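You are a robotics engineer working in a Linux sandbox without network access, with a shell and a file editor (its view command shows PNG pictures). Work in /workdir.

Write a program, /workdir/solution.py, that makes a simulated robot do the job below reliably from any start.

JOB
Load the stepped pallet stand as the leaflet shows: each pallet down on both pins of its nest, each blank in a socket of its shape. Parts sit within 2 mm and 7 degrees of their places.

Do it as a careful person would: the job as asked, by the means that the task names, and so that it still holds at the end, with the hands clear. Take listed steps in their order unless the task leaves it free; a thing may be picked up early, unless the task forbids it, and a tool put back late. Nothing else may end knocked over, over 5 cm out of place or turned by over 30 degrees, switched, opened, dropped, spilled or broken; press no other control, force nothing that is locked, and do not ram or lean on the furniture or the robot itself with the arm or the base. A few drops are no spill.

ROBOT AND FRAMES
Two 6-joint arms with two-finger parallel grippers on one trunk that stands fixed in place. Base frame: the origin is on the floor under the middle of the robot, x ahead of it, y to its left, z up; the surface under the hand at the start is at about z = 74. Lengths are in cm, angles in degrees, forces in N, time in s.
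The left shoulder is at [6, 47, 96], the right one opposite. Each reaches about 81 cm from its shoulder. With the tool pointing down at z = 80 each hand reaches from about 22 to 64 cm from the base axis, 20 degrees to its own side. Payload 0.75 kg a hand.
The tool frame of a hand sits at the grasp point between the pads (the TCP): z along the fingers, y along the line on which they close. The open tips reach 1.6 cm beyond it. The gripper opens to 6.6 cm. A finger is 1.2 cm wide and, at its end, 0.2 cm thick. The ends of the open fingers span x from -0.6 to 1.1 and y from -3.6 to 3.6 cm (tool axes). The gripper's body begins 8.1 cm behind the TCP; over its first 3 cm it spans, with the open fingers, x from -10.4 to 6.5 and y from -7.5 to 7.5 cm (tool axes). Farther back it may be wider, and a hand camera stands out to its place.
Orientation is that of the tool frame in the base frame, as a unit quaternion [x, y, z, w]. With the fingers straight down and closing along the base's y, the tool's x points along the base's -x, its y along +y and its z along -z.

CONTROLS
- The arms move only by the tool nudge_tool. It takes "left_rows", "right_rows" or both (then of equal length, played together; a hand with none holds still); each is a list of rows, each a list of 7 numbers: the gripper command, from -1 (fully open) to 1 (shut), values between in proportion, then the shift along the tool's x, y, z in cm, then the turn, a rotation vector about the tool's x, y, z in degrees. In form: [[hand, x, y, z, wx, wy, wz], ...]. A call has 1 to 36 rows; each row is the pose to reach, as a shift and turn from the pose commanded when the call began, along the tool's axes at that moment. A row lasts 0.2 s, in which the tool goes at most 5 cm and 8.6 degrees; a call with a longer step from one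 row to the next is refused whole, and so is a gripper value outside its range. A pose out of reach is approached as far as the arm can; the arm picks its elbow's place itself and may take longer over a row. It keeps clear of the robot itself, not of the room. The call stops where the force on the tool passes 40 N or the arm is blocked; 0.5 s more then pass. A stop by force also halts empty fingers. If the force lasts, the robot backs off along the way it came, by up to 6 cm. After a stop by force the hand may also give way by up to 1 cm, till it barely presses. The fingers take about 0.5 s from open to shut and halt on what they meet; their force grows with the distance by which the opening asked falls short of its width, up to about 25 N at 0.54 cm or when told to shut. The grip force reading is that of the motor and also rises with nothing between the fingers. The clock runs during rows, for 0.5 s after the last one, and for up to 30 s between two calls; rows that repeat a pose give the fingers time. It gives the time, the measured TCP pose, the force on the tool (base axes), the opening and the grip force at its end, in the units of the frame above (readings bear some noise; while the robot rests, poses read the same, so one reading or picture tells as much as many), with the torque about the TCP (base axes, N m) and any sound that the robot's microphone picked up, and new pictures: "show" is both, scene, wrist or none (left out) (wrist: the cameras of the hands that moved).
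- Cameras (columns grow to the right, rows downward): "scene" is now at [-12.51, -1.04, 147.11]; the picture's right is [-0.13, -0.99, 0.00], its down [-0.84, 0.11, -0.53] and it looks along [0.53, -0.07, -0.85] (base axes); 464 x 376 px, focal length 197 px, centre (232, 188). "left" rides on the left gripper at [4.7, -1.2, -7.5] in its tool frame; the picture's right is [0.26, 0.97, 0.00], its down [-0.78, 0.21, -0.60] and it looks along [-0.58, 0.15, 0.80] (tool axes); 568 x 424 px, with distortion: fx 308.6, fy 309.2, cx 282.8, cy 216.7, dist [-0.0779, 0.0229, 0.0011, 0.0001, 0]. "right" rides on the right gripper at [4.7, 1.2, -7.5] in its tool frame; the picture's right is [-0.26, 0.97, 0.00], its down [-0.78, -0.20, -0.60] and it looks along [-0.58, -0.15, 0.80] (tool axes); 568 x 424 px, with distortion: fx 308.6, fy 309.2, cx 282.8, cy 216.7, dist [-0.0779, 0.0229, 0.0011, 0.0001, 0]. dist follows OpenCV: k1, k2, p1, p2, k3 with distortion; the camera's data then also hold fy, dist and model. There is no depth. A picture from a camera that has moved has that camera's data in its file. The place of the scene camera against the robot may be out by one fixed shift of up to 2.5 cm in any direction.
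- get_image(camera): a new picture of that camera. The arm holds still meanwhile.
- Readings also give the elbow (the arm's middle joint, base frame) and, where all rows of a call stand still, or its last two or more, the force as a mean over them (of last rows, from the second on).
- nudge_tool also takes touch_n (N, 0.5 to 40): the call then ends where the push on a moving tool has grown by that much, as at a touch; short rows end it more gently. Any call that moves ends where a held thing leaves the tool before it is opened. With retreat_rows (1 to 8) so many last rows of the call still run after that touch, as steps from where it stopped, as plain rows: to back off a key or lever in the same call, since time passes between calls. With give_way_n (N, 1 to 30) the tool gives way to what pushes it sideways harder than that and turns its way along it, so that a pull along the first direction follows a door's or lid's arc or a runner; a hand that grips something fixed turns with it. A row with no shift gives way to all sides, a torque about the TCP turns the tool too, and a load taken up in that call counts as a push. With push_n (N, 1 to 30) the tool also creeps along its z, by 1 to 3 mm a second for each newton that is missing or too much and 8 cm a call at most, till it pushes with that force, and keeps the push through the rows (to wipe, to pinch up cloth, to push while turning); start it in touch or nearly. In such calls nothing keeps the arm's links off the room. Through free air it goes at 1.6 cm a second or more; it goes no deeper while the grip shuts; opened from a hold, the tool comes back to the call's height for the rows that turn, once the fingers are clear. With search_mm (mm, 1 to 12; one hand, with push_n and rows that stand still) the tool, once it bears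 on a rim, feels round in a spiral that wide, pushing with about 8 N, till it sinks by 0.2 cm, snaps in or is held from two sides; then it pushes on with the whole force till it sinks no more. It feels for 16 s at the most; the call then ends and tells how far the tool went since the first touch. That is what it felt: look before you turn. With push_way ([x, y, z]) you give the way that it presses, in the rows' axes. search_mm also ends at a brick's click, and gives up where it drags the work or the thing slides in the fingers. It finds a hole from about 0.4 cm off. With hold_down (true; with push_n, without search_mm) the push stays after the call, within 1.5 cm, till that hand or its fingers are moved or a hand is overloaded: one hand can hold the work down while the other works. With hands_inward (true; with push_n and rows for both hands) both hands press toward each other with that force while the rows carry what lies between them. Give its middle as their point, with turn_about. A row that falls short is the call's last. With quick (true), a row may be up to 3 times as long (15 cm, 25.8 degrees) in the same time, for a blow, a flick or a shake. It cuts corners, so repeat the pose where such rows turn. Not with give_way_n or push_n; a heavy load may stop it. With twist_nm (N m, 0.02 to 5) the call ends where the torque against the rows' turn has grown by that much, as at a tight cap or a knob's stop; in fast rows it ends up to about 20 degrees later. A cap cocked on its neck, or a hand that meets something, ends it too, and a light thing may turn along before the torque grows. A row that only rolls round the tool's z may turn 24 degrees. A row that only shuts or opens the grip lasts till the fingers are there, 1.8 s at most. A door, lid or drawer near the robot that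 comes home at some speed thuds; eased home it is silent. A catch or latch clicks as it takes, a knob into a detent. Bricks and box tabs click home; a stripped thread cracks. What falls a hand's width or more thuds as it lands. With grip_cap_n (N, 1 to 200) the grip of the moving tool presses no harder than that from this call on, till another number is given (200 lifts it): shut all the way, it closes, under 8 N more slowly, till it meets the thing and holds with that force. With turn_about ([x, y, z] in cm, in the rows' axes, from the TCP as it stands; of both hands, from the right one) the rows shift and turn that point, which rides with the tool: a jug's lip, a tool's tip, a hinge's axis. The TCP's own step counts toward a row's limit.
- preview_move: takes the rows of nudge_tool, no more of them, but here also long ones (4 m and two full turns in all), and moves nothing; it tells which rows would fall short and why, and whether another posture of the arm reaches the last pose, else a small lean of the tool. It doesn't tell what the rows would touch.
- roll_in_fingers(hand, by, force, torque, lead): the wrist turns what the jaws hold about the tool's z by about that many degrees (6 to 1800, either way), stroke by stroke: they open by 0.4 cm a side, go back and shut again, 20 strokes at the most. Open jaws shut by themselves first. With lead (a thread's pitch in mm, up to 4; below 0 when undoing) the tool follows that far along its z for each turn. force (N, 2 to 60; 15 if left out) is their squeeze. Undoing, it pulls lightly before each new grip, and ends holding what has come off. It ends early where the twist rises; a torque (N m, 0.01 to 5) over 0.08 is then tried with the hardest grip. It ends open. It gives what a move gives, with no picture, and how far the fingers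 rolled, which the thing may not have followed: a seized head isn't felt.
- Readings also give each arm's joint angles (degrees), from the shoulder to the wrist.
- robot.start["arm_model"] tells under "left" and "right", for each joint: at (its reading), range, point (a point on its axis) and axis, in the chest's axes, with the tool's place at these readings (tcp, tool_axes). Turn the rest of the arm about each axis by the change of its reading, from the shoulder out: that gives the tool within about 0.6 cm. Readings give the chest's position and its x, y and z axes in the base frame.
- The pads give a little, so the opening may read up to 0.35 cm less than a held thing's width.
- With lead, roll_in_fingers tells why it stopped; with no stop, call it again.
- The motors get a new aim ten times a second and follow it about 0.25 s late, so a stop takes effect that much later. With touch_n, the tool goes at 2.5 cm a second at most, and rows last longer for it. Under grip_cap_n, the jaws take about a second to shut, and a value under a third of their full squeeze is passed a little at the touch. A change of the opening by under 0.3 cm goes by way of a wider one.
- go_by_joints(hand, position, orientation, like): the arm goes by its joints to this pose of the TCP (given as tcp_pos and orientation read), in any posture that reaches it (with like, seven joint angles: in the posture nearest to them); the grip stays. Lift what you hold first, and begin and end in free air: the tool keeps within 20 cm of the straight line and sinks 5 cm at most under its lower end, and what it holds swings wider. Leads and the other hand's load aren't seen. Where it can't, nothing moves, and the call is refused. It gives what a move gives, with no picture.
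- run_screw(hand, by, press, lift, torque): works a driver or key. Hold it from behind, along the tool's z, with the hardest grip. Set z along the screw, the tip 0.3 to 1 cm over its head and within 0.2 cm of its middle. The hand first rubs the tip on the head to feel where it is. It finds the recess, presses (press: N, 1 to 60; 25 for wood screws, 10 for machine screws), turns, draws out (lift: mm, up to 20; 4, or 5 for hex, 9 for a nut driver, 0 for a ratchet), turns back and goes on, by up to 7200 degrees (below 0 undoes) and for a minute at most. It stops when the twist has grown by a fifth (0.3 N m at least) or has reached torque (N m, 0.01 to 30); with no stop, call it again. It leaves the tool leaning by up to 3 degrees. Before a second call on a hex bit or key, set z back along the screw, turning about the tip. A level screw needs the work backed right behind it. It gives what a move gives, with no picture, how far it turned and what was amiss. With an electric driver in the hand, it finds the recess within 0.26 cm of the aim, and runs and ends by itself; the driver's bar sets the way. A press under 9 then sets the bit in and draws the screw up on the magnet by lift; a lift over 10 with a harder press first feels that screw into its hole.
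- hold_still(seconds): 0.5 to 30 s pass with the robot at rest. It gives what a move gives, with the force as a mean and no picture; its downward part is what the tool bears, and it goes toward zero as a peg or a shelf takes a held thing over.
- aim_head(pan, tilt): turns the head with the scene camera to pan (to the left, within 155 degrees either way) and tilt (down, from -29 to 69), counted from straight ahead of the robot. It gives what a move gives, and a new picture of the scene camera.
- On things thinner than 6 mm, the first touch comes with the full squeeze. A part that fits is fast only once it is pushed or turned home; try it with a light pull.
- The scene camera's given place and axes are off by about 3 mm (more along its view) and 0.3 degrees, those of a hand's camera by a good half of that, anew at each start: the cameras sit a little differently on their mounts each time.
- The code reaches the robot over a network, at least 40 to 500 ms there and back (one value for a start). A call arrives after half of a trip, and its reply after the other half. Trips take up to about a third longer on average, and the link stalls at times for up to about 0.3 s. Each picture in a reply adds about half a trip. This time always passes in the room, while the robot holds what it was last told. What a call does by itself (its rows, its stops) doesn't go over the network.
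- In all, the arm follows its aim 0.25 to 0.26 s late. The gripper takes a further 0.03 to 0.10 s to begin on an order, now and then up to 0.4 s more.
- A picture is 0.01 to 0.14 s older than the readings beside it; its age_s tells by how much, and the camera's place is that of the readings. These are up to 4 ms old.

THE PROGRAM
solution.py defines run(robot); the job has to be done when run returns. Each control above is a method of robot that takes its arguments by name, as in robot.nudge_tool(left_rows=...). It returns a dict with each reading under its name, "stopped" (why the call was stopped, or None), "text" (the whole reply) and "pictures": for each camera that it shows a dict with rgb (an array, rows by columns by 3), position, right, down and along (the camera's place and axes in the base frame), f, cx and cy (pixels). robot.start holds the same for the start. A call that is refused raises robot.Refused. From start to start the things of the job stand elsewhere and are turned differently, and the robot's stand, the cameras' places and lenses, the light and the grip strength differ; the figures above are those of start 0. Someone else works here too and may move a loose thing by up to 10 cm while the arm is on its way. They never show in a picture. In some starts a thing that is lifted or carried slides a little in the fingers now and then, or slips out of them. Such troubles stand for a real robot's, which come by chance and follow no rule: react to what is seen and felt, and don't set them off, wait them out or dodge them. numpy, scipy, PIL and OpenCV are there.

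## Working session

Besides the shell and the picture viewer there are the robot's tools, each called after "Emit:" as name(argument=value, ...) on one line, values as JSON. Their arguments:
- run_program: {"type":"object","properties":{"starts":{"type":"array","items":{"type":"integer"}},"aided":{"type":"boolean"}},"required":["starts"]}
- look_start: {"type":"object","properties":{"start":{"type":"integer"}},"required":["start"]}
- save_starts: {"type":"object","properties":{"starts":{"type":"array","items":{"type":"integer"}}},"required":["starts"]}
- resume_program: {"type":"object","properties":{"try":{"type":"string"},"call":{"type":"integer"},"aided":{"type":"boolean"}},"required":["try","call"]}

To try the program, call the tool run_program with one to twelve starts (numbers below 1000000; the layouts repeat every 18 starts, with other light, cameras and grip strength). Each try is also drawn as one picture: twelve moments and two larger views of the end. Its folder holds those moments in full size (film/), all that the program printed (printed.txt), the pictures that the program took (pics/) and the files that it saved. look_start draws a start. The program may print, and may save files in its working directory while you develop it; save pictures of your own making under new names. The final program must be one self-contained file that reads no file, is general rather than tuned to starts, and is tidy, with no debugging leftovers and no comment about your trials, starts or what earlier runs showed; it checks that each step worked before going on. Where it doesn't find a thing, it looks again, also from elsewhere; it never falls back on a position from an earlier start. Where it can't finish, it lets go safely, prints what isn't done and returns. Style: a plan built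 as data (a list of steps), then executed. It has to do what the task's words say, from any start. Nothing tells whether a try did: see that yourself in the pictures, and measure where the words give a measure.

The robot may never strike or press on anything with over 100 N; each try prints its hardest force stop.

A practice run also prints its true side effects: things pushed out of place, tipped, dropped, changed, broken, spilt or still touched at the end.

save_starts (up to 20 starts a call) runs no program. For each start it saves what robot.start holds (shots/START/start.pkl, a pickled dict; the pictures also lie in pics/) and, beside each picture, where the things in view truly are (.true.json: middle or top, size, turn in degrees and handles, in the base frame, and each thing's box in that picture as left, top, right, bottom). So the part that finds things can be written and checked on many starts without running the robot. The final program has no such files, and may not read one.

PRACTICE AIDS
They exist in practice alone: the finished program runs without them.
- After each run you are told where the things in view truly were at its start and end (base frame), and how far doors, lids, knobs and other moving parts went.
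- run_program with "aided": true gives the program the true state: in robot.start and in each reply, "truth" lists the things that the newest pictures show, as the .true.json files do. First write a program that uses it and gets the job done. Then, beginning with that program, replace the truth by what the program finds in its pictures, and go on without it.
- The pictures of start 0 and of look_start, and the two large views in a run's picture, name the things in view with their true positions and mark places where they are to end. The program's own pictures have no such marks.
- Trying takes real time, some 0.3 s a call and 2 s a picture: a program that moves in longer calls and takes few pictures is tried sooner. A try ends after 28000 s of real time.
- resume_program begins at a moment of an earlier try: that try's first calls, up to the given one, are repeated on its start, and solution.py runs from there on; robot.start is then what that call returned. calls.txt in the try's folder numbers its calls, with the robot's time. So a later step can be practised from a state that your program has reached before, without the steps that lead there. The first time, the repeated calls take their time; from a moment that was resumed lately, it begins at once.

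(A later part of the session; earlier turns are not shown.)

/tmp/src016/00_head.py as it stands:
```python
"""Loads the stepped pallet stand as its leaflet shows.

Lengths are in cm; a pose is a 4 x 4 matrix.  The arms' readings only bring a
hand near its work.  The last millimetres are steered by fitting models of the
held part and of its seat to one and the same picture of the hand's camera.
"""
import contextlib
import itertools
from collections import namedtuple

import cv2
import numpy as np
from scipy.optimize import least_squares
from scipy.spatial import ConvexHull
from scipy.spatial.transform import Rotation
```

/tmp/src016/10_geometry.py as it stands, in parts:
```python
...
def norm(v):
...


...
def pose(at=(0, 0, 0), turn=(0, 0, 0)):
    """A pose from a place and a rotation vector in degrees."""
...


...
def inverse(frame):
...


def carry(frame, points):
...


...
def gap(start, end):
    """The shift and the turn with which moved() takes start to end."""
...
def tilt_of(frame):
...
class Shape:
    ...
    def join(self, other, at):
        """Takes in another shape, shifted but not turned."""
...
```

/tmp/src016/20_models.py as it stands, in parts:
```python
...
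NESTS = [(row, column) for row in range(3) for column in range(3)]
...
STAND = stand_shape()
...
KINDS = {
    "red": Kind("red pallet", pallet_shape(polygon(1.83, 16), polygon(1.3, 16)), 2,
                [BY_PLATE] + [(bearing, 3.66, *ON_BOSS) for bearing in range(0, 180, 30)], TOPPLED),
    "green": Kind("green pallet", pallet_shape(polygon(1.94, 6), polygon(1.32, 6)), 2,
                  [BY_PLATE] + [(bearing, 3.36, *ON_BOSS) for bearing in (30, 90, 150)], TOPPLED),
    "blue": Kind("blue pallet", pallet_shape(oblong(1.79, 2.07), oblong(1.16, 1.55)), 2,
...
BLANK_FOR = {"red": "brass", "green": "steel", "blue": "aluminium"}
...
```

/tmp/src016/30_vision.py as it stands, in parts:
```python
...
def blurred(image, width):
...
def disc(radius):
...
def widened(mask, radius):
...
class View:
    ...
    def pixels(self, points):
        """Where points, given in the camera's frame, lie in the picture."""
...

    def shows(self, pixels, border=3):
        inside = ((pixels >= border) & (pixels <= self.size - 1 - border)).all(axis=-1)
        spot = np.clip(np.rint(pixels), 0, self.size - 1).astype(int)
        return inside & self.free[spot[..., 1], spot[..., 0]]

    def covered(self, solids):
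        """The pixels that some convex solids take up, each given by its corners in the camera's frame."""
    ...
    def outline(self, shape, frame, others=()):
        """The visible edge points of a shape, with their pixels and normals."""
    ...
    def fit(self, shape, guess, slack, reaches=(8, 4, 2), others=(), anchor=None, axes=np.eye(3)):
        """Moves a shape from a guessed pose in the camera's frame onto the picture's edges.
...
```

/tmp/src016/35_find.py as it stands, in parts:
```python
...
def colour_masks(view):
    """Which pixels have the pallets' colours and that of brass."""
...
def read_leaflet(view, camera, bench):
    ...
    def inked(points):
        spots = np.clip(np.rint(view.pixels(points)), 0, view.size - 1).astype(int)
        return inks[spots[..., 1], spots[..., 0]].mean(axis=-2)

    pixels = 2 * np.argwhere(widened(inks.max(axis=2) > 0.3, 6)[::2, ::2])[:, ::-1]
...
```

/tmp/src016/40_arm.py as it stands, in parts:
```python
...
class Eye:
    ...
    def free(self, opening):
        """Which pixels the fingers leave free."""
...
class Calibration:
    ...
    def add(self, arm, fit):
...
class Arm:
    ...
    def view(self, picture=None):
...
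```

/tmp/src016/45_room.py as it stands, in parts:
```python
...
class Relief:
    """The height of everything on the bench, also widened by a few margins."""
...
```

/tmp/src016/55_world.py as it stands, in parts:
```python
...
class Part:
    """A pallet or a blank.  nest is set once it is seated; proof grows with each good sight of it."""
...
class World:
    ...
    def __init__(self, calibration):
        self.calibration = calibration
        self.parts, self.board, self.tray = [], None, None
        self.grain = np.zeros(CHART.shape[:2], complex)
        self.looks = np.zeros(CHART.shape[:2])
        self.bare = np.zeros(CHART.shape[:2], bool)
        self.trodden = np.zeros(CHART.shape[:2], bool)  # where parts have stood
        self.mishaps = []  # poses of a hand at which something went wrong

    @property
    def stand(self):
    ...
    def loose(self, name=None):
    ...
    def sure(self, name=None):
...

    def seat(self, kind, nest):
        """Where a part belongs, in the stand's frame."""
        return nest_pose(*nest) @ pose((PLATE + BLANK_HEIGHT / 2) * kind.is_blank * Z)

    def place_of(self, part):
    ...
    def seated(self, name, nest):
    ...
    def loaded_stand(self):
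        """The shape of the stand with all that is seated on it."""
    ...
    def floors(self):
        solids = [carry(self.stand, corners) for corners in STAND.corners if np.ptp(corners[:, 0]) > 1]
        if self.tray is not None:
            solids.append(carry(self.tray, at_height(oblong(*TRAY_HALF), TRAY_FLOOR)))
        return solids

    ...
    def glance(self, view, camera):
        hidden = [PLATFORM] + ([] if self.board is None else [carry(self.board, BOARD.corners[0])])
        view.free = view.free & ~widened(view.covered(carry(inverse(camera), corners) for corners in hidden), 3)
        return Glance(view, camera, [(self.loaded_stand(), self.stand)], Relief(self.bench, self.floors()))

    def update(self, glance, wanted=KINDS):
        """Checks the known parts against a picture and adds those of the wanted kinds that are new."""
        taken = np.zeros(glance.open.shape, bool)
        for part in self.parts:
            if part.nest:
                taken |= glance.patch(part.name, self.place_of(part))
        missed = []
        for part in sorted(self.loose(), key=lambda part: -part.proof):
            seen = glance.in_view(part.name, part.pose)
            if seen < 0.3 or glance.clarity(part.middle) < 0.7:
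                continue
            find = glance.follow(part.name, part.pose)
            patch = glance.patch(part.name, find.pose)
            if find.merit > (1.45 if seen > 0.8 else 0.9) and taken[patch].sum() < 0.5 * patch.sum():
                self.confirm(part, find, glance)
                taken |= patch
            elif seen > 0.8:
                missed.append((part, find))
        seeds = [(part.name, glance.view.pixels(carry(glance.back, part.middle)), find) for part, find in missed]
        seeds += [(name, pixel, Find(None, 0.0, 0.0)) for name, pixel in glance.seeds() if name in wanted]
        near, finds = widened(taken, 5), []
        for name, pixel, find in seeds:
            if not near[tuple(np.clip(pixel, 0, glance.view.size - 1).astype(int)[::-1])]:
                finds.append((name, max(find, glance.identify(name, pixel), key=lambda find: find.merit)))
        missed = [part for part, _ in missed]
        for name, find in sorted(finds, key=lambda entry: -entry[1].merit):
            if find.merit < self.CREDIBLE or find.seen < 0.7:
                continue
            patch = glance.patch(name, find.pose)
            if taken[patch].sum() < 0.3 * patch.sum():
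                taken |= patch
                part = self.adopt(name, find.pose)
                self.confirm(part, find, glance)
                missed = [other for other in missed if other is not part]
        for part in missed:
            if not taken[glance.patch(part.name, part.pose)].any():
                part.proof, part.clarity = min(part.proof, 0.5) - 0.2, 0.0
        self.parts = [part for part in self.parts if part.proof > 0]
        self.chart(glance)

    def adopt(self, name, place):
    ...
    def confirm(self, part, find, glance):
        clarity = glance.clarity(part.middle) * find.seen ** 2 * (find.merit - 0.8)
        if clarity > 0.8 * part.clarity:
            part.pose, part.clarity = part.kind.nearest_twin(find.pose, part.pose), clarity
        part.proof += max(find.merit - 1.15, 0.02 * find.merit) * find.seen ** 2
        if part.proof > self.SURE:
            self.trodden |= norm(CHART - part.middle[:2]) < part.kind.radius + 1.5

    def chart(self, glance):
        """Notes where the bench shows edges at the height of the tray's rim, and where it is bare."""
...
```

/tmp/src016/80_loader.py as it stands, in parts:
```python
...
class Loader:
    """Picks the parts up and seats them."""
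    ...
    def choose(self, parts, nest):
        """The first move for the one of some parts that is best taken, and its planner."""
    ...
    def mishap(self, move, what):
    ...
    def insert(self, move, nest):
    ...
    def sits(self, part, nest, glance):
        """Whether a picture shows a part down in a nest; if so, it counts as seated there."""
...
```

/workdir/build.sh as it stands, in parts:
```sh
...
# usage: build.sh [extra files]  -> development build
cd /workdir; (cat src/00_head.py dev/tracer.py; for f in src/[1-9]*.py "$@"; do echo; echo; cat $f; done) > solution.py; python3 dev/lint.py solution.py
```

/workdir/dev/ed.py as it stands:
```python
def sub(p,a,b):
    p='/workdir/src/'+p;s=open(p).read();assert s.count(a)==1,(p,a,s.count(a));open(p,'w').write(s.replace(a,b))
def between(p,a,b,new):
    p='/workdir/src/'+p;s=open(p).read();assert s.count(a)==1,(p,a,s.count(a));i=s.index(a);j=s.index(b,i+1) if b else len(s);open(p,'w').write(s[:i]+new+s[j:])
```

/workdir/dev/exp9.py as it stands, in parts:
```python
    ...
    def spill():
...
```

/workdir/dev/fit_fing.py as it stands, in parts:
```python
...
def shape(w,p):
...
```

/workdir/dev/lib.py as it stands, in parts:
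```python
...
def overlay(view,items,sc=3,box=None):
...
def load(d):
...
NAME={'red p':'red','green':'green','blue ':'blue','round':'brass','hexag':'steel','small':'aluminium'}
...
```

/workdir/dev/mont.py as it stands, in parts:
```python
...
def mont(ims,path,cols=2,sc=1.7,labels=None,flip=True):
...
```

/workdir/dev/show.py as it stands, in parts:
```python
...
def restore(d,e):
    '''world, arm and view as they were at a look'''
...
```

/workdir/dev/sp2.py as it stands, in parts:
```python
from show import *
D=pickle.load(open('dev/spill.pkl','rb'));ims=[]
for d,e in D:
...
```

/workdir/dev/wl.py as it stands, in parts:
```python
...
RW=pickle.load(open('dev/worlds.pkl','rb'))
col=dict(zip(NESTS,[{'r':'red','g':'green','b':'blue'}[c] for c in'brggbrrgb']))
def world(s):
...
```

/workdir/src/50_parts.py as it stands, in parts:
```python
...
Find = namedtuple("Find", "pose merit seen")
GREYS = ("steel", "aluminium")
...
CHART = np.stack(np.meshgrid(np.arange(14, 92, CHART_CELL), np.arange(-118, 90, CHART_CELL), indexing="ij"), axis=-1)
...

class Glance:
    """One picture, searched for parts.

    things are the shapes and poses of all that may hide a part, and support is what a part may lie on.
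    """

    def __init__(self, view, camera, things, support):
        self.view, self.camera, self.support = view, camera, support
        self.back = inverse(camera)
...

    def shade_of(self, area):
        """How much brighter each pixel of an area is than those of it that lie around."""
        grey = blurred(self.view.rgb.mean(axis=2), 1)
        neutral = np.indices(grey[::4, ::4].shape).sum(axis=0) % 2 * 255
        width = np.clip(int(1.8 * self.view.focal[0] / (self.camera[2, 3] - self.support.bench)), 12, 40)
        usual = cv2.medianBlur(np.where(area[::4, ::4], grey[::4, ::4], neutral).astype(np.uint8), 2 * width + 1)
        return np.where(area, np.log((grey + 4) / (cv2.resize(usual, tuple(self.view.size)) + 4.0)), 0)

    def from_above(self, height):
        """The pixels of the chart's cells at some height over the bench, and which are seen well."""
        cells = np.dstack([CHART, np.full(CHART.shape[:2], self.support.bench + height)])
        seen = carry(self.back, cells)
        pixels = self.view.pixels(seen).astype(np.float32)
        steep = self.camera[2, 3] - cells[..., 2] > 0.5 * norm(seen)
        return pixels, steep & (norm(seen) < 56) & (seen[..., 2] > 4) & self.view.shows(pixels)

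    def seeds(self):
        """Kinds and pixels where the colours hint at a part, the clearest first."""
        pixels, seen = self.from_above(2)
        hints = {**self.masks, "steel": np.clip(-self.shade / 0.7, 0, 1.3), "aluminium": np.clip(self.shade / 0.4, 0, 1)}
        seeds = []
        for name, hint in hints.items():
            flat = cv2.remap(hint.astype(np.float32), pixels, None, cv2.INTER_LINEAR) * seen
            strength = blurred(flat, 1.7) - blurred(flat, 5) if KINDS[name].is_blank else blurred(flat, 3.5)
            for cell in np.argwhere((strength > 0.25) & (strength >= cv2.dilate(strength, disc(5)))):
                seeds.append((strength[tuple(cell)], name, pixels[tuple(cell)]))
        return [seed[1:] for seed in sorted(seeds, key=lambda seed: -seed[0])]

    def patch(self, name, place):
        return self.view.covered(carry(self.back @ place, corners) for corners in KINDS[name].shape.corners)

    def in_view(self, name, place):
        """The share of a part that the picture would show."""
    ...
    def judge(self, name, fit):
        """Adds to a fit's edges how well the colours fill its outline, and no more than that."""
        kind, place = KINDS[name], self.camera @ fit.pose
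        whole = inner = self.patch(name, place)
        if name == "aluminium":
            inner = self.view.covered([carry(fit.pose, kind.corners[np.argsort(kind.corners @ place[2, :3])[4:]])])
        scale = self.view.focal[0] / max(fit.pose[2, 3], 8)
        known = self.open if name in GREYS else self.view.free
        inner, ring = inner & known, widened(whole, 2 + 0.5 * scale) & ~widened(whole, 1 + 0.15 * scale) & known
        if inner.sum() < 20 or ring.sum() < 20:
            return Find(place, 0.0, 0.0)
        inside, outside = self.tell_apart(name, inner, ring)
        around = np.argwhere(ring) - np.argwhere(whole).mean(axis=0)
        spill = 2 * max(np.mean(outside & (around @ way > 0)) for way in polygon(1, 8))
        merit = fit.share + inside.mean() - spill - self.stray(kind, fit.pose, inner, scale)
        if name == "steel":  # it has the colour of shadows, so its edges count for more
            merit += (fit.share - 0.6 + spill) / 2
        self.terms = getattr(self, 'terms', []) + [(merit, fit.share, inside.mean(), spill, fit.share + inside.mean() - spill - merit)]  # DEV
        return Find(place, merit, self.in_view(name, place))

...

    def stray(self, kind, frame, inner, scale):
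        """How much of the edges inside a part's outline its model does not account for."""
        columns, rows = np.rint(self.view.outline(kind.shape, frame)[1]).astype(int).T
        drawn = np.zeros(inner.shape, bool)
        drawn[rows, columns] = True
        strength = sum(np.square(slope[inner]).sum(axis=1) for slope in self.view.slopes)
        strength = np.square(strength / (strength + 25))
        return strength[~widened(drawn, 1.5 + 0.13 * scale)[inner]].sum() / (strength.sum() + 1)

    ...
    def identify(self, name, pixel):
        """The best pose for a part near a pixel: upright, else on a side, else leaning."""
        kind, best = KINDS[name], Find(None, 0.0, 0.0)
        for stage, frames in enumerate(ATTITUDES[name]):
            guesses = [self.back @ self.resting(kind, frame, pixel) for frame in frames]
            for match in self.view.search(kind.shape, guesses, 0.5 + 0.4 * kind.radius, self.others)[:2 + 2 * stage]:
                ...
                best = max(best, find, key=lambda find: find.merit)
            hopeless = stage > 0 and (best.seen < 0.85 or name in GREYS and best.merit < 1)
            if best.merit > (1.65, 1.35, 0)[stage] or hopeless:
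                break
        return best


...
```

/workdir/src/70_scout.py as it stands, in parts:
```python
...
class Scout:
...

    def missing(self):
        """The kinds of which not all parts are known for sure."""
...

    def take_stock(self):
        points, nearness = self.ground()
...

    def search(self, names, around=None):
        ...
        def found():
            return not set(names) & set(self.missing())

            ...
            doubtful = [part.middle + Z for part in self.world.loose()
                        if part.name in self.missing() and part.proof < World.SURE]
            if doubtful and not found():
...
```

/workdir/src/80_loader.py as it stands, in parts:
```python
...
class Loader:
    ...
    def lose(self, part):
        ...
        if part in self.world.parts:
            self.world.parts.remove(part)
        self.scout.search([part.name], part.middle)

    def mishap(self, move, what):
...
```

View /tmp/m.png

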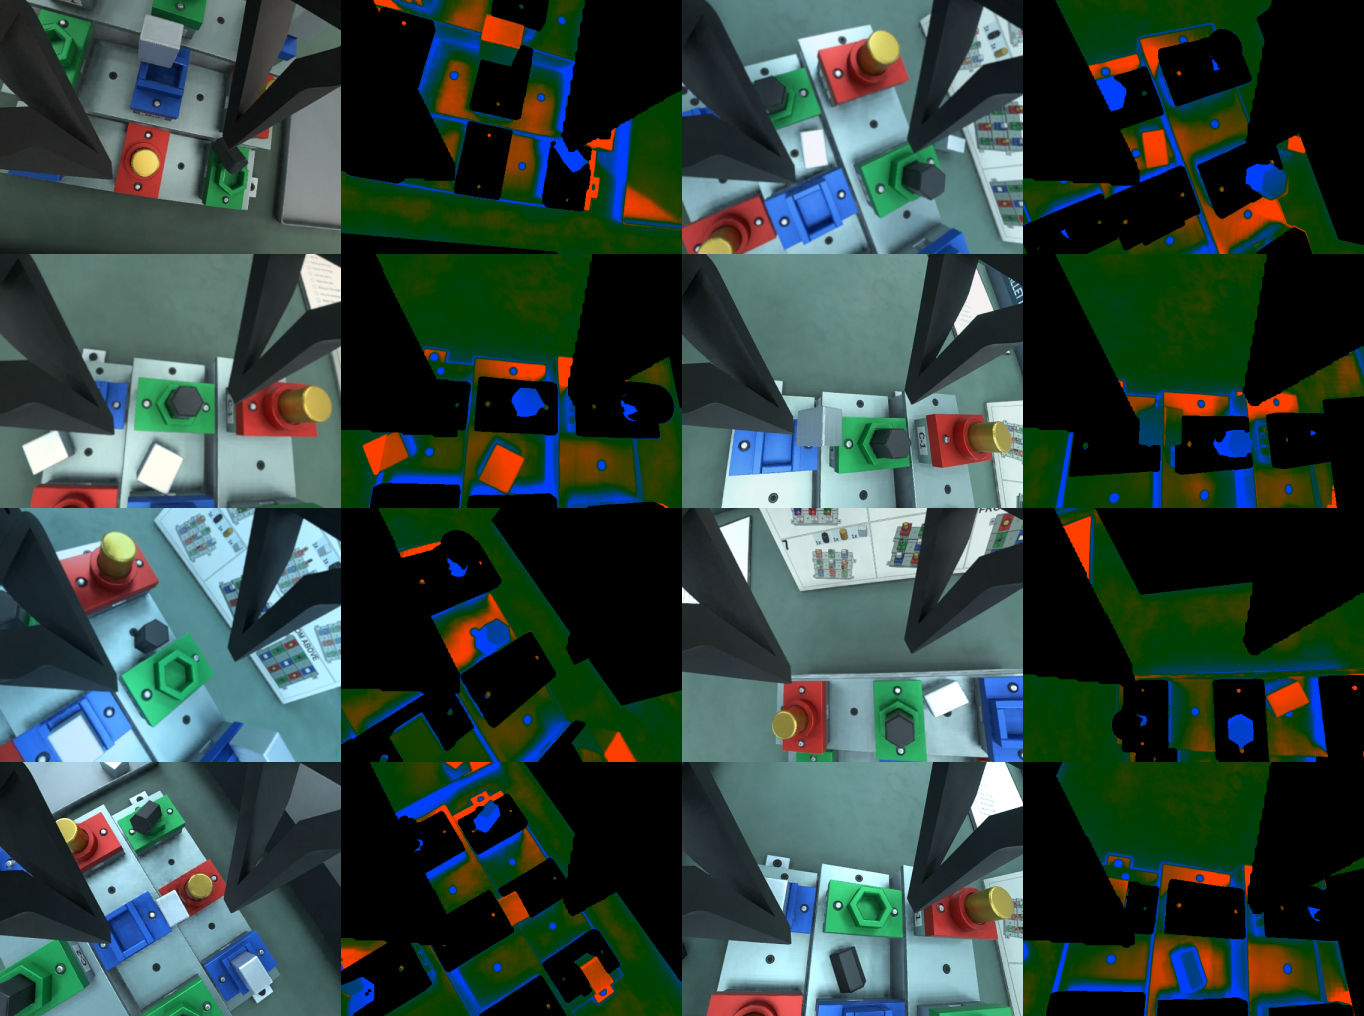

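```bash
cd /workdir/dev; export OMP_NUM_THREADS=1 OPENBLAS_NUM_THREADS=1; python3 - <<'E'
from ed import *
sub('50_parts.py','''        known = self.open if name in GREYS else self.view.free
        inner, ring = inner & known, widened(whole, 2 + 0.5 * scale) & ~widened(whole, 1 + 0.15 * scale) & known
''','''        known = self.open if name in GREYS and 2 * self.open[whole].sum() > self.view.free[whole].sum() else self.view.free
        inner, ring = inner & known, widened(whole, 2 + 0.5 * scale) & ~widened(whole, 1 + 0.15 * scale) & known
''')
sub('55_world.py','''        solids = [carry(self.stand, corners) for corners in STAND.corners if np.ptp(corners[:, 0]) > 1]
''','''        solids = [carry(self.stand, corners) for corners in STAND.corners if np.ptp(corners[:, 0]) > 1]
        solids += [carry(self.place_of(part), corners) for part in self.parts if part.nest and not part.kind.is_blank
                   for corners in (part.kind.shape.corners[0], np.vstack(part.kind.shape.corners[1:]))]
''')
E
cd ..; cat > dev/sp3.py <<'E'
from show import *
import time
D=pickle.load(open('dev/spill.pkl','rb'));R=[];part=int(sys.argv[1])
for d in sorted({d for d,_ in D})[part::2]:
    E=[e for dd,e in D if dd==d];known=[]
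    for e in E:
        for t in e['truth']:
            n=NAME.get(t['name'][:5])
            if n and not any(k[0]==n and norm(k[1]-t['centre'])<1 for k in known): known.append((n,np.array(t['centre']),t.get('tilt',0)))
    W,a,v=restore(d,E[0]);A=[];B=[]
    for p in W.parts:
        if p.nest and not p.kind.is_blank:
            m=carry(W.place_of(p),p.kind.middle);c=min((k[1] for k in known if k[0]==p.name),key=lambda c:norm(c-m))
            if norm(c-m)<2: A.append(c);B.append(carry(inverse(W.stand),m))
    A=np.array(A);B=np.array(B);r=Rotation.align_vectors(B-B.mean(0),A-A.mean(0))[0]
    seats=[W.seat(p.kind,p.nest)[:3,3] for p in W.parts if p.nest]
    G=[(n,r.apply(c-A.mean(0))+B.mean(0),t) for n,c,t in known if n in GREYS];G=[g for g in G if min(norm(g[1]-s) for s in seats)>.5]
    for e in E:
        W,a,v=restore(d,e);t0=time.time();g=W.glance(v,e['camera']);taken=np.zeros(g.open.shape,bool)
        for p in W.parts:
            if p.nest and p.kind.is_blank: taken|=g.patch(p.name,W.place_of(p))
        near=widened(taken,5);F=[]
        for n,px in g.seeds():
            if n in GREYS and not near[int(px[1]),int(px[0])]: F.append((n,g.identify(n,px)))
        hit=set()
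        def crop(c,it):
            q=carry(g.back,c);px=v.pixels(q);rr=4.5*309/q[2];return cv2.warpAffine(overlay(v,it,2),np.c_[np.eye(2)*30/rr,60-px*60/rr],(120,120))
        for n,f in sorted(F,key=lambda x:-x[1].merit):
            if f.merit<.8 or f.seen<.7: continue
            pa=g.patch(n,f.pose)
            if taken[pa].sum()>.3*pa.sum(): continue
            taken|=pa;m=carry(inverse(W.stand),f.pose[:3,3]);k=min(range(len(G)),key=lambda k:norm(G[k][1]-m)+9*(G[k][0]!=n));err=norm(G[k][1]-m)+9*(G[k][0]!=n)
            if err<2.5: hit.add(k)
            R.append(dict(d=d[14:],n=e['n'],name=n,merit=f.merit,seen=f.seen,err=err,k=k,m=m,tilt=tilt_of(f.pose),G=G[k],im=crop(f.pose[:3,3],[(KINDS[n].shape,g.back@f.pose)]),t=time.time()-t0,ns=len(F)))
        for k,(n,m,t) in enumerate(G):
            c=carry(W.stand,m)
            if k not in hit and g.in_view(n,pose(c))>.85: R.append(dict(d=d[14:],n=e['n'],name=n,merit=0,seen=1,err=0,k=k,m=m,tilt=0,G=G[k],im=crop(c,[]),t=0,ns=0))
pickle.dump(R,open(f'/tmp/s{part}.pkl','wb'))
E
cat > dev/sp4.py <<'E'
from lib import *
R=pickle.load(open('/tmp/s0.pkl','rb'))+pickle.load(open('/tmp/s1.pkl','rb'))
print('time',np.mean([r['t'] for r in R if r['t']]),'seeds',np.mean([r['ns'] for r in R if r['t']]))
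for key in sorted({(r['G'][0],r['d'],r['k']) for r in R}):
    S=[r for r in R if (r['G'][0],r['d'],r['k'])==key and r['err']<2.5]
    if S: b=max(S,key=lambda r:r['merit']);print(key[0][0],key[1],S[0]['G'][1].round(),S[0]['G'][2],'err %.1f tilt %d'%(b['err'],b['tilt']),' '.join('%d'%(10*r['merit']) for r in S))
F=[r for r in R if r['err']>=2.5];print('false',[np.histogram([r['merit'] for r in F if r['name']==n],[.95,1.05,1.15,1.25,1.35,1.45,3])[0] for n in GREYS])
B=sorted(F,key=lambda r:-r['merit'])[:33] if len(sys.argv)<2 else [r for r in R if r['err']<2.5 and r['merit']<1.15][:66];ims=[]
for r in B:
    im=r['im'].copy();cv2.putText(im,'%s.%d %s%.2f'%(r['d'],r['n'],r['name'][:1],r['merit']),(2,12),0,.42,(255,60,255),1);ims.append(im)
mont(ims,'/tmp/m.png',11,1)
E
time (python3 dev/sp3.py 0 & python3 dev/sp3.py 1; wait); python3 dev/sp4.py
```

```text
time 3.022648623319176 seeds 12.630081300813009
a 1 [ 1.  1. 11.] 0 err 0.1 tilt 0 17 16 16 0 16 0 17 17 17 0 17
a 10 [22. -3.  1.] 90 err 0.5 tilt 0 13 15 11 14
a 10 [2. 5. 6.] 90 err 0.2 tilt 90 13 14 14 13 15 13 8 15
a 10 [-6. 25.  1.] 90 err 0.1 tilt 89 15 16 16 14
a 11 [-1.  5.  6.] 90 err 0.0 tilt 90 15 15 9 16 16 16
a 11 [-12.   5.   3.] 90 err 0.2 tilt 89 15 16 15 16 16 15 16 16 15 15
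a 11 [  9. -11.  14.] 1 err 0.1 tilt 0 16 0 16 0 16 17 16
a 15 [-5. 11.  7.] 28 err 0.0 tilt 0 0 0 0 0
a 2 [-9. 12.  8.] 1 err 0.1 tilt 0 12 15 0 16 0 0
a 3 [-2. -6.  6.] 90 err 0.1 tilt 90 17 14 15 16 15 16 15
a 3 [10. -4.  9.] 90 err 0.1 tilt 89 15 16 16
a 6 [-5.  0.  7.] 174 err 0.1 tilt 1 0 16 16 14 16 17 16 17 0
s 1 [-6. -9.  7.] 53 err 0.1 tilt 49 9 9 12 11 8 14 13 15
s 1 [-8. 26.  1.] 90 err 0.2 tilt 89 15 16 17 17 14
s 10 [ -7. -11.   8.] 0 err 0.2 tilt 0 15 14 13 15 17 16 16 18 16
s 11 [ -9. -11.   8.] 0 err 0.1 tilt 0 16 15 15 18 18 18
s 15 [ -7. -10.   8.] 0 err 0.1 tilt 0 17 17 17 14 17 17 16 17 16
s 15 [ 8. -0. 13.] 56 err 0.1 tilt 55 10 14 9 9
s 2 [9. 4. 9.] 0 err 0.2 tilt 0 16 16 16
s 2 [ -7. -10.   8.] 0 err 0.4 tilt 0 16 16 17 16 15 14 17
s 3 [-11. -19.   1.] 90 err 0.2 tilt 89 14 0 10 14 10 14 14 9
s 6 [ -8. -10.   7.] 62 err 0.2 tilt 62 14 15 0 14 15 11 0 0 14 0
s 6 [ 1. 10. 10.] 57 err 1.7 tilt 90 8 9 0 8 0 0 8 0 0
s 7 [-1.  5.  6.] 90 err 0.2 tilt 90 17 14 18 16
s 7 [-18.   5.   2.] 180 err 0.1 tilt 0 15 18 17 15 18
s 7 [ -9. -24.   1.] 90 err 0.2 tilt 89 14 15 14 15 14
false [array([0, 1, 1, 0, 0, 0]), array([15,  7,  7,  3,  4, 16])]
real	3m54.849s
user	7m31.331s
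sys	0m1.038s
```

View /tmp/m.png

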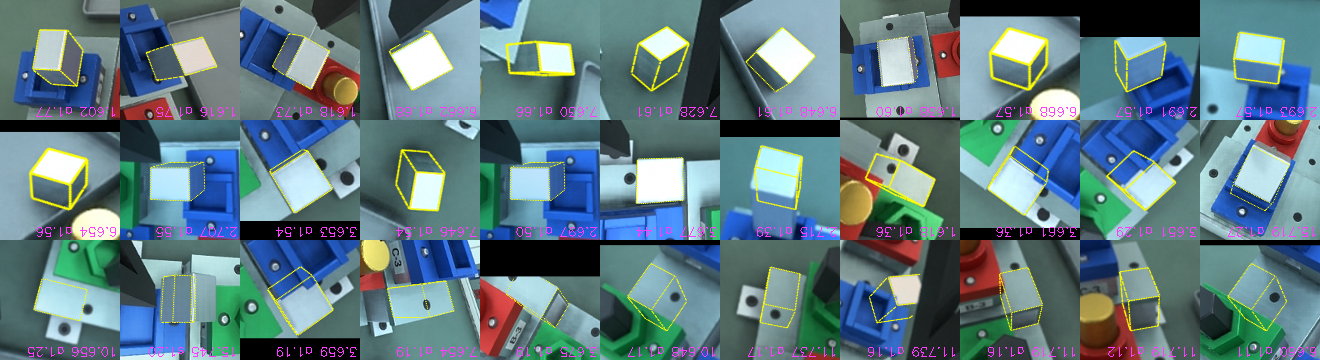

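```bash
cd /workdir/dev; export OMP_NUM_THREADS=1 OPENBLAS_NUM_THREADS=1; grep -n "wanted\|missing()" ../src/*.py | grep -v "self.wanted" ; python3 - <<'E'
from ed import *
sub('00_head.py','import ConvexHull','import ConvexHull, KDTree')
between('50_parts.py','class Glance:','    def shade_of','''def edge_marks(pixels, normals):
    """Edge points as vectors that are close where both their places and their bearings are."""
    doubled = np.square(normals @ (1, 1j))
    return np.c_[pixels, 5 * doubled.real, 5 * doubled.imag]


class Glance:
    """One picture, searched for parts.

    stand is the shape of the stand with its load, and its pose; support is what a part may lie on.
    """

    def __init__(self, view, camera, stand, support):
        self.view, self.camera, self.support = view, camera, support
        self.back = inverse(camera)
        shape, frame = stand[0], self.back @ stand[1]
        self.others = [(shape, frame)]
        self.stand_edges = KDTree(edge_marks(*view.outline(shape, frame)[1:]))
        self.open = view.free & ~widened(view.covered(carry(frame, corners) for corners in shape.corners), 3)
        self.masks = colour_masks(view)
        self.plain = view.free & ~widened(np.any(list(self.masks.values()), axis=0), 2)
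        self.shade = self.shade_of(self.plain & self.open) + self.shade_of(self.plain & ~self.open)

''')
sub('50_parts.py','''    def from_above(self, height):''','''    def discount(self, name, place):
        """Leaves a seated pallet out of the search; what is light grey in its place stands out the more."""
        patch = self.patch(name, place)
        self.masks[name] &= ~widened(patch, 4)
        self.shade[patch & self.plain & (self.shade > -0.4)] = 0.45

    def from_above(self, height):''')
between('50_parts.py','    def seeds(self):','    def patch','''    def seeds(self, strayed):
        """Kinds and pixels where the colours hint at a part; on the stand only for kinds that have strayed."""
        pixels, seen = self.from_above(2)
        hints = {**self.masks, "steel": np.clip(-self.shade / 0.7, 0, 1.3), "aluminium": np.clip(self.shade / 0.4, 0, 1)}
        for name, hint in hints.items():
            hint = hint * (self.open | (name in strayed or name not in GREYS))
            flat = cv2.remap(hint.astype(np.float32), pixels, None, cv2.INTER_LINEAR) * seen
            strength = blurred(flat, 1.7) - blurred(flat, 5) if KINDS[name].is_blank else blurred(flat, 3.5)
            for cell in np.argwhere((strength > 0.25) & (strength >= cv2.dilate(strength, disc(5)))):
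                yield name, pixels[tuple(cell)]

''')
sub('50_parts.py','''        known = self.open if name in GREYS and 2 * self.open[whole].sum() > self.view.free[whole].sum() else self.view.free
''','''        before_stand = 2 * self.open[whole].sum() < self.view.free[whole].sum()
        known = self.open if name in GREYS and not before_stand else self.view.free
''')
sub('50_parts.py','''        merit = fit.share + inside.mean() - spill - self.stray(kind, fit.pose, inner, scale)
''','''        _, pixels, normals = self.view.outline(kind.shape, fit.pose)
        merit = fit.share + inside.mean() - spill - self.stray(pixels, inner, scale)
        if name == "aluminium" and before_stand:  # the treads have its colour, so their edges prove nothing
            borrowed = self.stand_edges.query(edge_marks(pixels, normals))[0] < 1 + 0.17 * scale
            merit -= max(borrowed.sum() / (len(borrowed) + 1) - 0.15, 0)
''')
sub('50_parts.py','''    def stray(self, kind, frame, inner, scale):''','''    def stray(self, outline, inner, scale):''')
sub('50_parts.py','''np.rint(self.view.outline(kind.shape, frame)[1]).astype(int).T''','''np.rint(outline).astype(int).T''')
sub('50_parts.py','''        kind, best = KINDS[name], Find(None, 0.0, 0.0)
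''','''        kind, best = KINDS[name], Find(None, 0.0, 0.0)
        least = 1 if self.open[self.view.index(pixel)] else 0.7
''')
sub('50_parts.py','name in GREYS and best.merit < 1)','name in GREYS and best.merit < least)')
sub('30_vision.py','''    def shows(self, pixels, border=3):
        inside = ((pixels >= border) & (pixels <= self.size - 1 - border)).all(axis=-1)
        spot = np.clip(np.rint(pixels), 0, self.size - 1).astype(int)
        return inside & self.free[spot[..., 1], spot[..., 0]]
''','''    def index(self, pixels):
        spots = np.clip(np.rint(pixels), 0, self.size - 1).astype(int)
        return spots[..., 1], spots[..., 0]

    def shows(self, pixels, border=3):
        return ((pixels >= border) & (pixels <= self.size - 1 - border)).all(axis=-1) & self.free[self.index(pixels)]
''')
sub('35_find.py','''        spots = np.clip(np.rint(view.pixels(points)), 0, view.size - 1).astype(int)
        return inks[spots[..., 1], spots[..., 0]].mean(axis=-2)
''','''        return inks[view.index(view.pixels(points))].mean(axis=-2)
''')
sub('55_world.py','''        return Glance(view, camera, [(self.loaded_stand(), self.stand)], Relief(self.bench, self.floors()))
''','''        glance = Glance(view, camera, (self.loaded_stand(), self.stand), Relief(self.bench, self.floors()))
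        for part in self.in_nests(blanks=False):
            glance.discount(part.name, self.place_of(part))
        return glance
''')
sub('55_world.py','''for part in self.parts if part.nest and not part.kind.is_blank
''','''for part in self.in_nests(blanks=False)
''')
sub('55_world.py','''    def seat(self, kind, nest):''','''    def in_nests(self, blanks):
        return [part for part in self.parts if part.nest and part.kind.is_blank == blanks]

    def missing(self):
        """The kinds of which not all parts are known for sure."""
        return {name for name in KINDS
                if sum(part.name == name and part.proof >= self.SURE for part in self.parts) < len(NESTS) // 3}

    def seat(self, kind, nest):''')
sub('55_world.py','''    def update(self, glance, wanted=KINDS):
        """Checks the known parts against a picture and adds those of the wanted kinds that are new."""
        taken = np.zeros(glance.open.shape, bool)
        for part in self.parts:
            if part.nest:
                taken |= glance.patch(part.name, self.place_of(part))
''','''    def update(self, glance):
        """Checks the known parts against a picture and adds those that are new."""
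        taken = np.zeros(glance.open.shape, bool)
        for part in self.in_nests(blanks=True):
            taken |= glance.patch(part.name, self.place_of(part))
''')
sub('55_world.py','in glance.seeds() if name in wanted]','in glance.seeds(self.strayed)]')
sub('55_world.py','near[tuple(np.clip(pixel, 0, glance.view.size - 1).astype(int)[::-1])]','near[glance.view.index(pixel)]')
sub('55_world.py','''        self.chart(glance)
''','''        self.strayed &= self.missing()
        self.chart(glance)
''')
sub('55_world.py','''at which something went wrong
''','''at which something went wrong
        self.strayed = set()  # the kinds of which a part has got lost
''')
sub('55_world.py','''        part.proof += max(find.merit - 1.15, 0.02 * find.merit) * find.seen ** 2
''','''        failures = sum(norm(mishap[:3, 3] - part.middle) < 3 for mishap in self.mishaps)
        part.proof += max(find.merit - 1.15, 0.02 * find.merit) * find.seen ** 2 / max(failures, 1) ** 2
''')
between('70_scout.py','    def missing(self):','    def take_stock','')
sub('70_scout.py','not set(names) & set(self.missing())','self.world.missing().isdisjoint(names)')
sub('70_scout.py','in self.missing() and','in self.world.missing() and')
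sub('80_loader.py','''            self.world.parts.remove(part)
''','''            self.world.parts.remove(part)
        self.world.strayed.add(part.name)
''')
E
cd ..; sed -i 's/g.seeds()/g.seeds(GREYS)/' dev/sp3.py; sed -i "s/11,1)/11,1,flip=False)/" dev/sp4.py; time (python3 dev/sp3.py 0 & python3 dev/sp3.py 1; wait); python3 dev/sp4.py
```

```text
../src/55_world.py:93:    def update(self, glance, wanted=KINDS):
../src/55_world.py:94:        """Checks the known parts against a picture and adds those of the wanted kinds that are new."""
../src/55_world.py:112:        seeds += [(name, pixel, Find(None, 0.0, 0.0)) for name, pixel in glance.seeds() if name in wanted]
../src/70_scout.py:179:            return not set(names) & set(self.missing())
../src/70_scout.py:186:                        if part.name in self.missing() and part.proof < World.SURE]
../src/80_loader.py:20:    def wanted(self, nest, is_blank):
time 3.248485524155373 seeds 12.888372093023255
a 1 [ 1.  1. 11.] 0 err 0.0 tilt 0 15 15 15 13 15 17 17 13 17 15 14
a 10 [22. -3.  1.] 90 err 0.5 tilt 0 13 15 11 14
a 10 [2. 5. 6.] 90 err 0.2 tilt 90 13 14 14 13 15 13 15
a 10 [-6. 25.  1.] 90 err 0.1 tilt 89 15 16 16 14
a 11 [-1.  5.  6.] 90 err 0.0 tilt 90 15 15 9 16 16 16
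a 11 [-12.   5.   3.] 90 err 0.2 tilt 89 15 16 15 16 16 15 16 16 15 15
a 11 [  9. -11.  14.] 1 err 0.1 tilt 0 16 16 8 16 8 0 15
a 15 [-5. 11.  7.] 28 err 1.1 tilt 1 9 0 0 0
a 2 [-9. 12.  8.] 1 err 0.1 tilt 0 11 15 16 16 0 0
a 3 [-2. -6.  6.] 90 err 0.1 tilt 90 17 13 14 15 16 15 16 15
a 3 [10. -4.  9.] 90 err 0.1 tilt 89 15 16
a 6 [-5.  0.  7.] 174 err 0.1 tilt 1 0 15 13 11 12 15 11 14 0 14
s 1 [-6. -9.  7.] 53 err 0.0 tilt 50 13 15 12 11 13 14 13 15
s 1 [-8. 26.  1.] 90 err 0.2 tilt 89 15 16 17 17 14
s 10 [ -7. -11.   8.] 0 err 0.2 tilt 0 15 14 13 15 17 16 16 18 16
s 11 [ -9. -11.   8.] 0 err 0.1 tilt 0 16 15 15 18 18 18
s 15 [ -7. -10.   8.] 0 err 0.1 tilt 0 17 17 17 14 17 17 16 17 16
s 15 [ 8. -0. 13.] 56 err 0.1 tilt 54 10 14 14 15
s 2 [9. 4. 9.] 0 err 0.2 tilt 0 16 16 16
s 2 [ -7. -10.   8.] 0 err 0.4 tilt 0 16 16 17 16 15 14 17
s 3 [-11. -19.   1.] 90 err 0.2 tilt 89 14 0 10 14 10 14 14 9
s 6 [ -8. -10.   7.] 62 err 0.2 tilt 62 14 15 9 14 15 9 8 14 0
s 6 [ 1. 10. 10.] 57 err 0.5 tilt 54 14 15 0 11 0 0 8 0 0
s 7 [-1.  5.  6.] 90 err 0.2 tilt 90 17 14 18 16
s 7 [-18.   5.   2.] 180 err 0.1 tilt 0 15 18 17 15 18
s 7 [ -9. -24.   1.] 90 err 0.2 tilt 89 14 15 14 15 14
false [array([0, 1, 0, 0, 0, 0]), array([ 7,  2,  1,  0,  2, 16])]
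real	3m57.402s
user	7m43.422s
sys	0m5.369s
```

View /tmp/m.png

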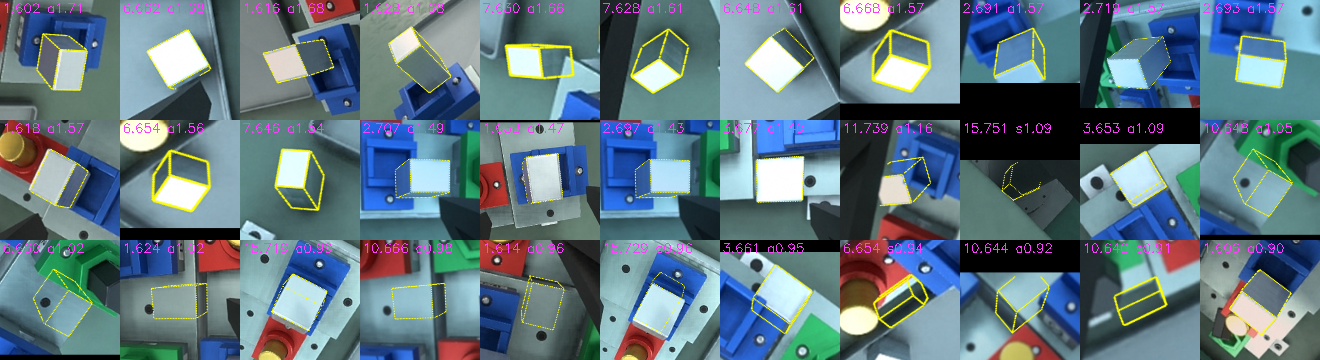

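```bash
cd /workdir; export OMP_NUM_THREADS=1 OPENBLAS_NUM_THREADS=1; python3 dev/sp4.py 1 >/dev/null; cat > /tmp/t.py <<'E'
import sys;sys.path.insert(0,'dev')
from show import *
D=pickle.load(open('dev/spill.pkl','rb'))
for d,e in D:
    if d[14:]=='15':
        W,a,v=restore(d,e);g=W.glance(v,e['camera']);c=carry(W.stand,[-5.3,11.3,7.2]);px=v.pixels(carry(g.back,c));iv=g.in_view('aluminium',pose(c))
        if iv>.6:
            S=[norm(p-px) for n,p in g.seeds(GREYS) if n=='aluminium'];g.terms=[];f=g.identify('aluminium',px)
            print(e['n'],'%.2f'%iv,'seed %.0f'%min(S),'%.2f'%f.merit,'%.0f'%tilt_of(f.pose),len(g.terms),np.array(max(g.terms)))
E
python3 /tmp/t.py
```

```text
713 0.82 seed 14 0.95 0 6 [0.95 0.33 0.94 0.05 0.26]
717 1.00 seed 8 0.91 1 12 [1.18 0.83 0.91 0.2  0.36]
719 0.71 seed 16 0.84 90 6 [0.92 0.39 0.88 0.02 0.34]
721 1.00 seed 6 1.15 0 6 [1.16 0.66 0.92 0.25 0.17]
727 0.79 seed 10 0.93 91 6 [1.01 0.81 0.95 0.1  0.65]
729 0.60 seed 8 1.00 90 6 [1.08 0.34 0.94 0.   0.2 ]
731 0.68 seed 28 0.15 0 6 [0.15 0.27 0.67 0.25 0.55]
737 0.78 seed 10 0.93 91 6 [1.01 0.8  0.95 0.12 0.61]
745 1.00 seed 13 0.45 0 6 [0.45 0.62 0.   0.   0.17]
749 0.97 seed 4 0.76 0 6 [0.82 0.48 0.9  0.15 0.41]
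```

View /tmp/m.png

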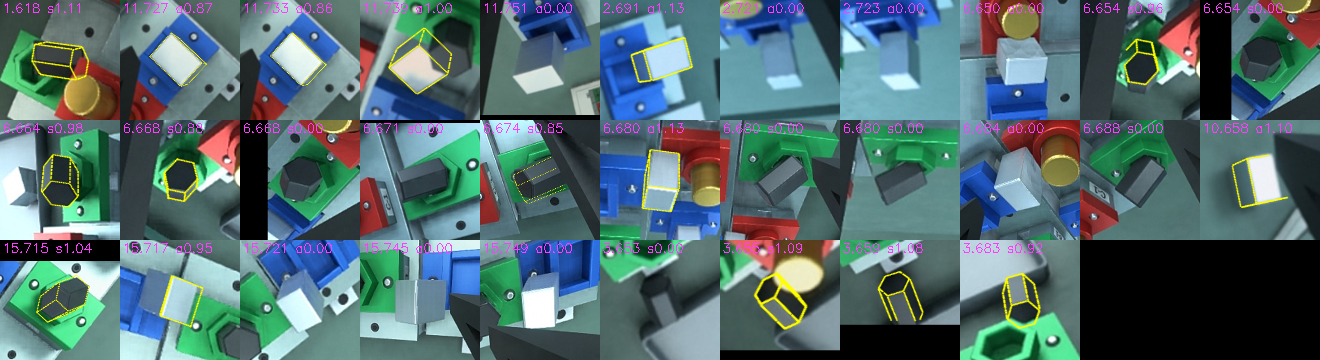

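```bash
cd /workdir/dev; export OMP_NUM_THREADS=1 OPENBLAS_NUM_THREADS=1; python3 - <<'E'
from ed import *
sub('50_parts.py','''        least = 1 if self.open[self.view.index(pixel)] else 0.7
''','''        least_seen, least_merit = (0.85, name in GREYS) if self.open[self.view.index(pixel)] else (0.5, 0.4)
''')
sub('50_parts.py','(best.seen < 0.85 or name in GREYS and best.merit < least)','(best.seen < least_seen or best.merit < least_merit)')
E
cd ..;  python3 /tmp/t.py; (python3 dev/sp3.py 0 & python3 dev/sp3.py 1; wait); python3 dev/sp4.py | grep -E "time|false|^a 15|^s 6|^a 11|^a 2|^a 6"
```

```text
713 0.82 seed 14 0.95 0 6 [0.95 0.33 0.94 0.05 0.26]
717 1.00 seed 8 0.91 1 12 [1.18 0.83 0.91 0.2  0.36]
719 0.71 seed 16 0.84 90 6 [0.92 0.39 0.88 0.02 0.34]
721 1.00 seed 6 1.15 0 12 [1.34 0.81 0.96 0.27 0.16]
727 0.79 seed 10 0.93 91 6 [1.01 0.81 0.95 0.1  0.65]
729 0.60 seed 8 1.00 90 6 [1.08 0.34 0.94 0.   0.2 ]
731 0.68 seed 28 0.15 0 6 [0.15 0.27 0.67 0.25 0.55]
737 0.78 seed 10 0.93 91 6 [1.01 0.8  0.95 0.12 0.61]
745 1.00 seed 13 0.45 0 12 [0.48 0.67 0.   0.   0.19]
749 0.97 seed 4 1.27 29 12 [1.57 0.92 0.96 0.05 0.27]
time 4.5521962114049295 seeds 12.873303167420815
a 11 [-1.  5.  6.] 90 err 0.0 tilt 90 15 15 9 16 16 16
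a 11 [-12.   5.   3.] 90 err 0.2 tilt 89 15 16 15 16 16 15 16 16 15 15
a 11 [  9. -11.  14.] 1 err 0.1 tilt 0 16 16 8 16 8 0 15
a 15 [-5. 11.  7.] 28 err 1.1 tilt 1 9 0 0 0
a 2 [-9. 12.  8.] 1 err 0.1 tilt 0 11 15 16 16 0 0
a 6 [-5.  0.  7.] 174 err 0.1 tilt 1 0 15 13 11 12 15 11 14 14 14
s 6 [ -8. -10.   7.] 62 err 0.2 tilt 62 14 15 9 14 15 9 8 14 0
s 6 [ 1. 10. 10.] 57 err 0.5 tilt 54 14 15 14 11 14 11 13 0 0
false [array([0, 1, 0, 0, 0, 0]), array([ 7,  2,  0,  0,  2, 16])]
```

```bash
cd /workdir; export OMP_NUM_THREADS=1 OPENBLAS_NUM_THREADS=1; cat > dev/sp5.py <<'E'
from show import *
from wl import RW,col
D=pickle.load(open('dev/spill.pkl','rb'));part=int(sys.argv[1]);OUT={}
class FS: pass
class R_: Refused=KeyError
for d in sorted({d for d,_ in D})[part::2]:
    E=[e for dd,e in D if dd==d];W,a,v=restore(d,E[0]);r=RW[int(d[14:])];W.bare=r['bare'];fp=[];o=[]
    for m,p,pr in r['parts']:
        if pr>.3: W.trodden|=norm(CHART-p[:2,3])<KINDS[m].radius+1.5
    W.strayed=set(GREYS)
    for i,e in enumerate(E):
        _,a,v=restore(d,e);g=W.glance(v,e['camera'])
        if W.missing(): W.update(g);last=i
        sc=FS();sc.world=W;sc.arms=W.arms;sc.colours=col;sc.robot=R_;L=Loader(sc)
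        for nest in NESTS:
            n=BLANK_FOR[col[nest]]
            if not W.seated(n,nest):
                q=Part(n,W.stand@W.seat(KINDS[n],nest))
                if L.sits(q,nest,g): fp.append((e['n'],nest));W.parts.remove(q)
    o.append(f'{d[14:]} looks {last} missing {W.missing()} sits {fp}')
    for p in W.loose():
        if p.proof<.1: continue
        nest=next((k for k in NESTS if BLANK_FOR[col[k]]==p.name and not W.seated(p.name,k)),None);m,pl=L.choose([p],nest)
        o.append(f"   {p.name[:2]} {carry(inverse(W.stand),p.middle).round(1)} tilt {tilt_of(p.pose):.0f} proof {p.proof:.1f} "+(f"cost {m.cost:.0f} slop {norm(gap(p.pose,m.goal)[1]):.0f} lean {180-tilt_of(m.goal@m.grasp.tool):.0f} w {m.grasp.width}" if m else 'NONE'))
    print('\n'.join(o),flush=True)
E
(python3 dev/sp5.py 0 & python3 dev/sp5.py 1; wait)
```

```text
1 looks 5 missing set() sits [(600, (1, 1)), (610, (1, 0)), (614, (1, 1)), (618, (2, 2)), (620, (1, 1)), (628, (1, 0)), (630, (1, 1))]
   al [  6.5 -10.6  13.5] tilt 0 proof 0.8 NONE
   al [ 1.5  1.  10.6] tilt 0 proof 1.2 cost 10 slop 0 lean 0 w 3.0
   st [-5.9 -8.7  6.5] tilt 51 proof 0.4 cost 28 slop 0 lean 13 w 2.54
   st [-7.5 26.1  1.2] tilt 89 proof 1.0 cost 49 slop 0 lean 37 w 2.54
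10 looks 5 missing set() sits [(644, (0, 0)), (648, (1, 1)), (652, (1, 1)), (662, (1, 1)), (664, (0, 0)), (674, (1, 1)), (682, (0, 0))]
   st [ -7.5 -11.1   7.8] tilt 1 proof 1.4 cost 10 slop 0 lean 1 w 2.2
   al [1.8 4.8 6.5] tilt 90 proof 0.6 NONE
   al [21.9 -2.6  1.8] tilt 90 proof 0.7 cost 25 slop 0 lean 0 w 2.2
   al [-5.9 25.4  1. ] tilt 89 proof 0.4 cost 25 slop 0 lean 51 w 3.0
11 looks 2 missing set() sits [(735, (0, 2)), (741, (1, 1)), (745, (0, 2)), (749, (0, 0)), (753, (0, 2)), (757, (1, 1))]
   al [-26.8  14.7   1.6] tilt 0 proof 0.2 cost 12 slop 0 lean 30 w 3.0
   st [ -9.  -11.1   7.8] tilt 0 proof 0.9 cost 10 slop 0 lean 0 w 2.2
   al [  8.8 -11.1  13.7] tilt 0 proof 0.5 cost 10 slop 0 lean 0 w 3.0
   al [-11.6   5.2   3. ] tilt 90 proof 0.7 cost 30 slop 0 lean 20 w 3.4
   al [-1.   4.6  5.8] tilt 90 proof 0.4 cost 28 slop 8 lean 0 w 3.0
2 looks 11 missing set() sits []
   st [-7.3 -9.9  7.6] tilt 1 proof 2.1 cost 11 slop 0 lean 1 w 2.2
   st [8.8 3.7 9.3] tilt 0 proof 1.1 cost 33 slop 0 lean 0 w 2.54
   al [ 9.8 -8.3 13.6] tilt 0 proof 1.4 cost 14 slop 0 lean 0 w 2.2
   al [-8.3 11.4  6.5] tilt 91 proof 0.5 cost 27 slop 0 lean 1 w 3.4
15 looks 20 missing {'aluminium'} sits [(717, (0, 0)), (727, (0, 0)), (737, (0, 0))]
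   st [-9.3 66.7  0. ] tilt 90 proof 0.2 cost 45 slop 0 lean 0 w 3.4
   st [-7.  -9.9  7.8] tilt 0 proof 4.2 cost 10 slop 0 lean 0 w 2.2
   st [ 7.9 -0.5 13. ] tilt 55 proof 1.6 cost 12 slop 0 lean 25 w 2.2
   al [-4.4 11.6  7. ] tilt 0 proof 0.1 cost 21 slop 0 lean 10 w 3.0
6 looks 5 missing set() sits [(658, (1, 1)), (660, (1, 1)), (674, (1, 1))]
   al [ -9.  -23.4   1.2] tilt 91 proof 1.0 cost 18 slop 0 lean 44 w 3.0
   st [-7.6 -9.7  6.8] tilt 63 proof 2.3 cost 29 slop 0 lean 18 w 2.54
   st [ 0.4 10.   9.7] tilt 58 proof 1.6 cost 16 slop 0 lean 38 w 2.2
   al [-4.8  0.5  6.6] tilt 0 proof 0.4 cost 14 slop 0 lean 0 w 3.0
3 looks 20 missing {'aluminium'} sits [(651, (0, 2)), (661, (1, 1))]
   al [-1.9 -5.6  6.2] tilt 90 proof 4.0 cost 25 slop 0 lean 0 w 2.2
   al [10.  -4.4  9.1] tilt 90 proof 1.6 cost 28 slop 0 lean 0 w 2.2
   st [-11.  -19.3   1. ] tilt 90 proof 1.5 cost 45 slop 0 lean 10 w 3.4
   al [-6.  14.   2.6] tilt 90 proof 0.2 NONE
7 looks 3 missing set() sits [(632, (2, 2)), (636, (2, 2)), (658, (2, 2)), (664, (2, 2))]
   al [  8.2 -21.8   1.5] tilt 1 proof 1.0 cost 11 slop 0 lean 1 w 2.2
   st [ -8.5 -23.7   1. ] tilt 90 proof 0.9 cost 50 slop 0 lean 0 w 2.54
   st [-0.9  4.7  5.8] tilt 90 proof 1.3 cost 50 slop 0 lean 0 w 2.54
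   st [-17.8   4.8   1.7] tilt 0 proof 0.3 cost 14 slop 0 lean 10 w 2.2
```

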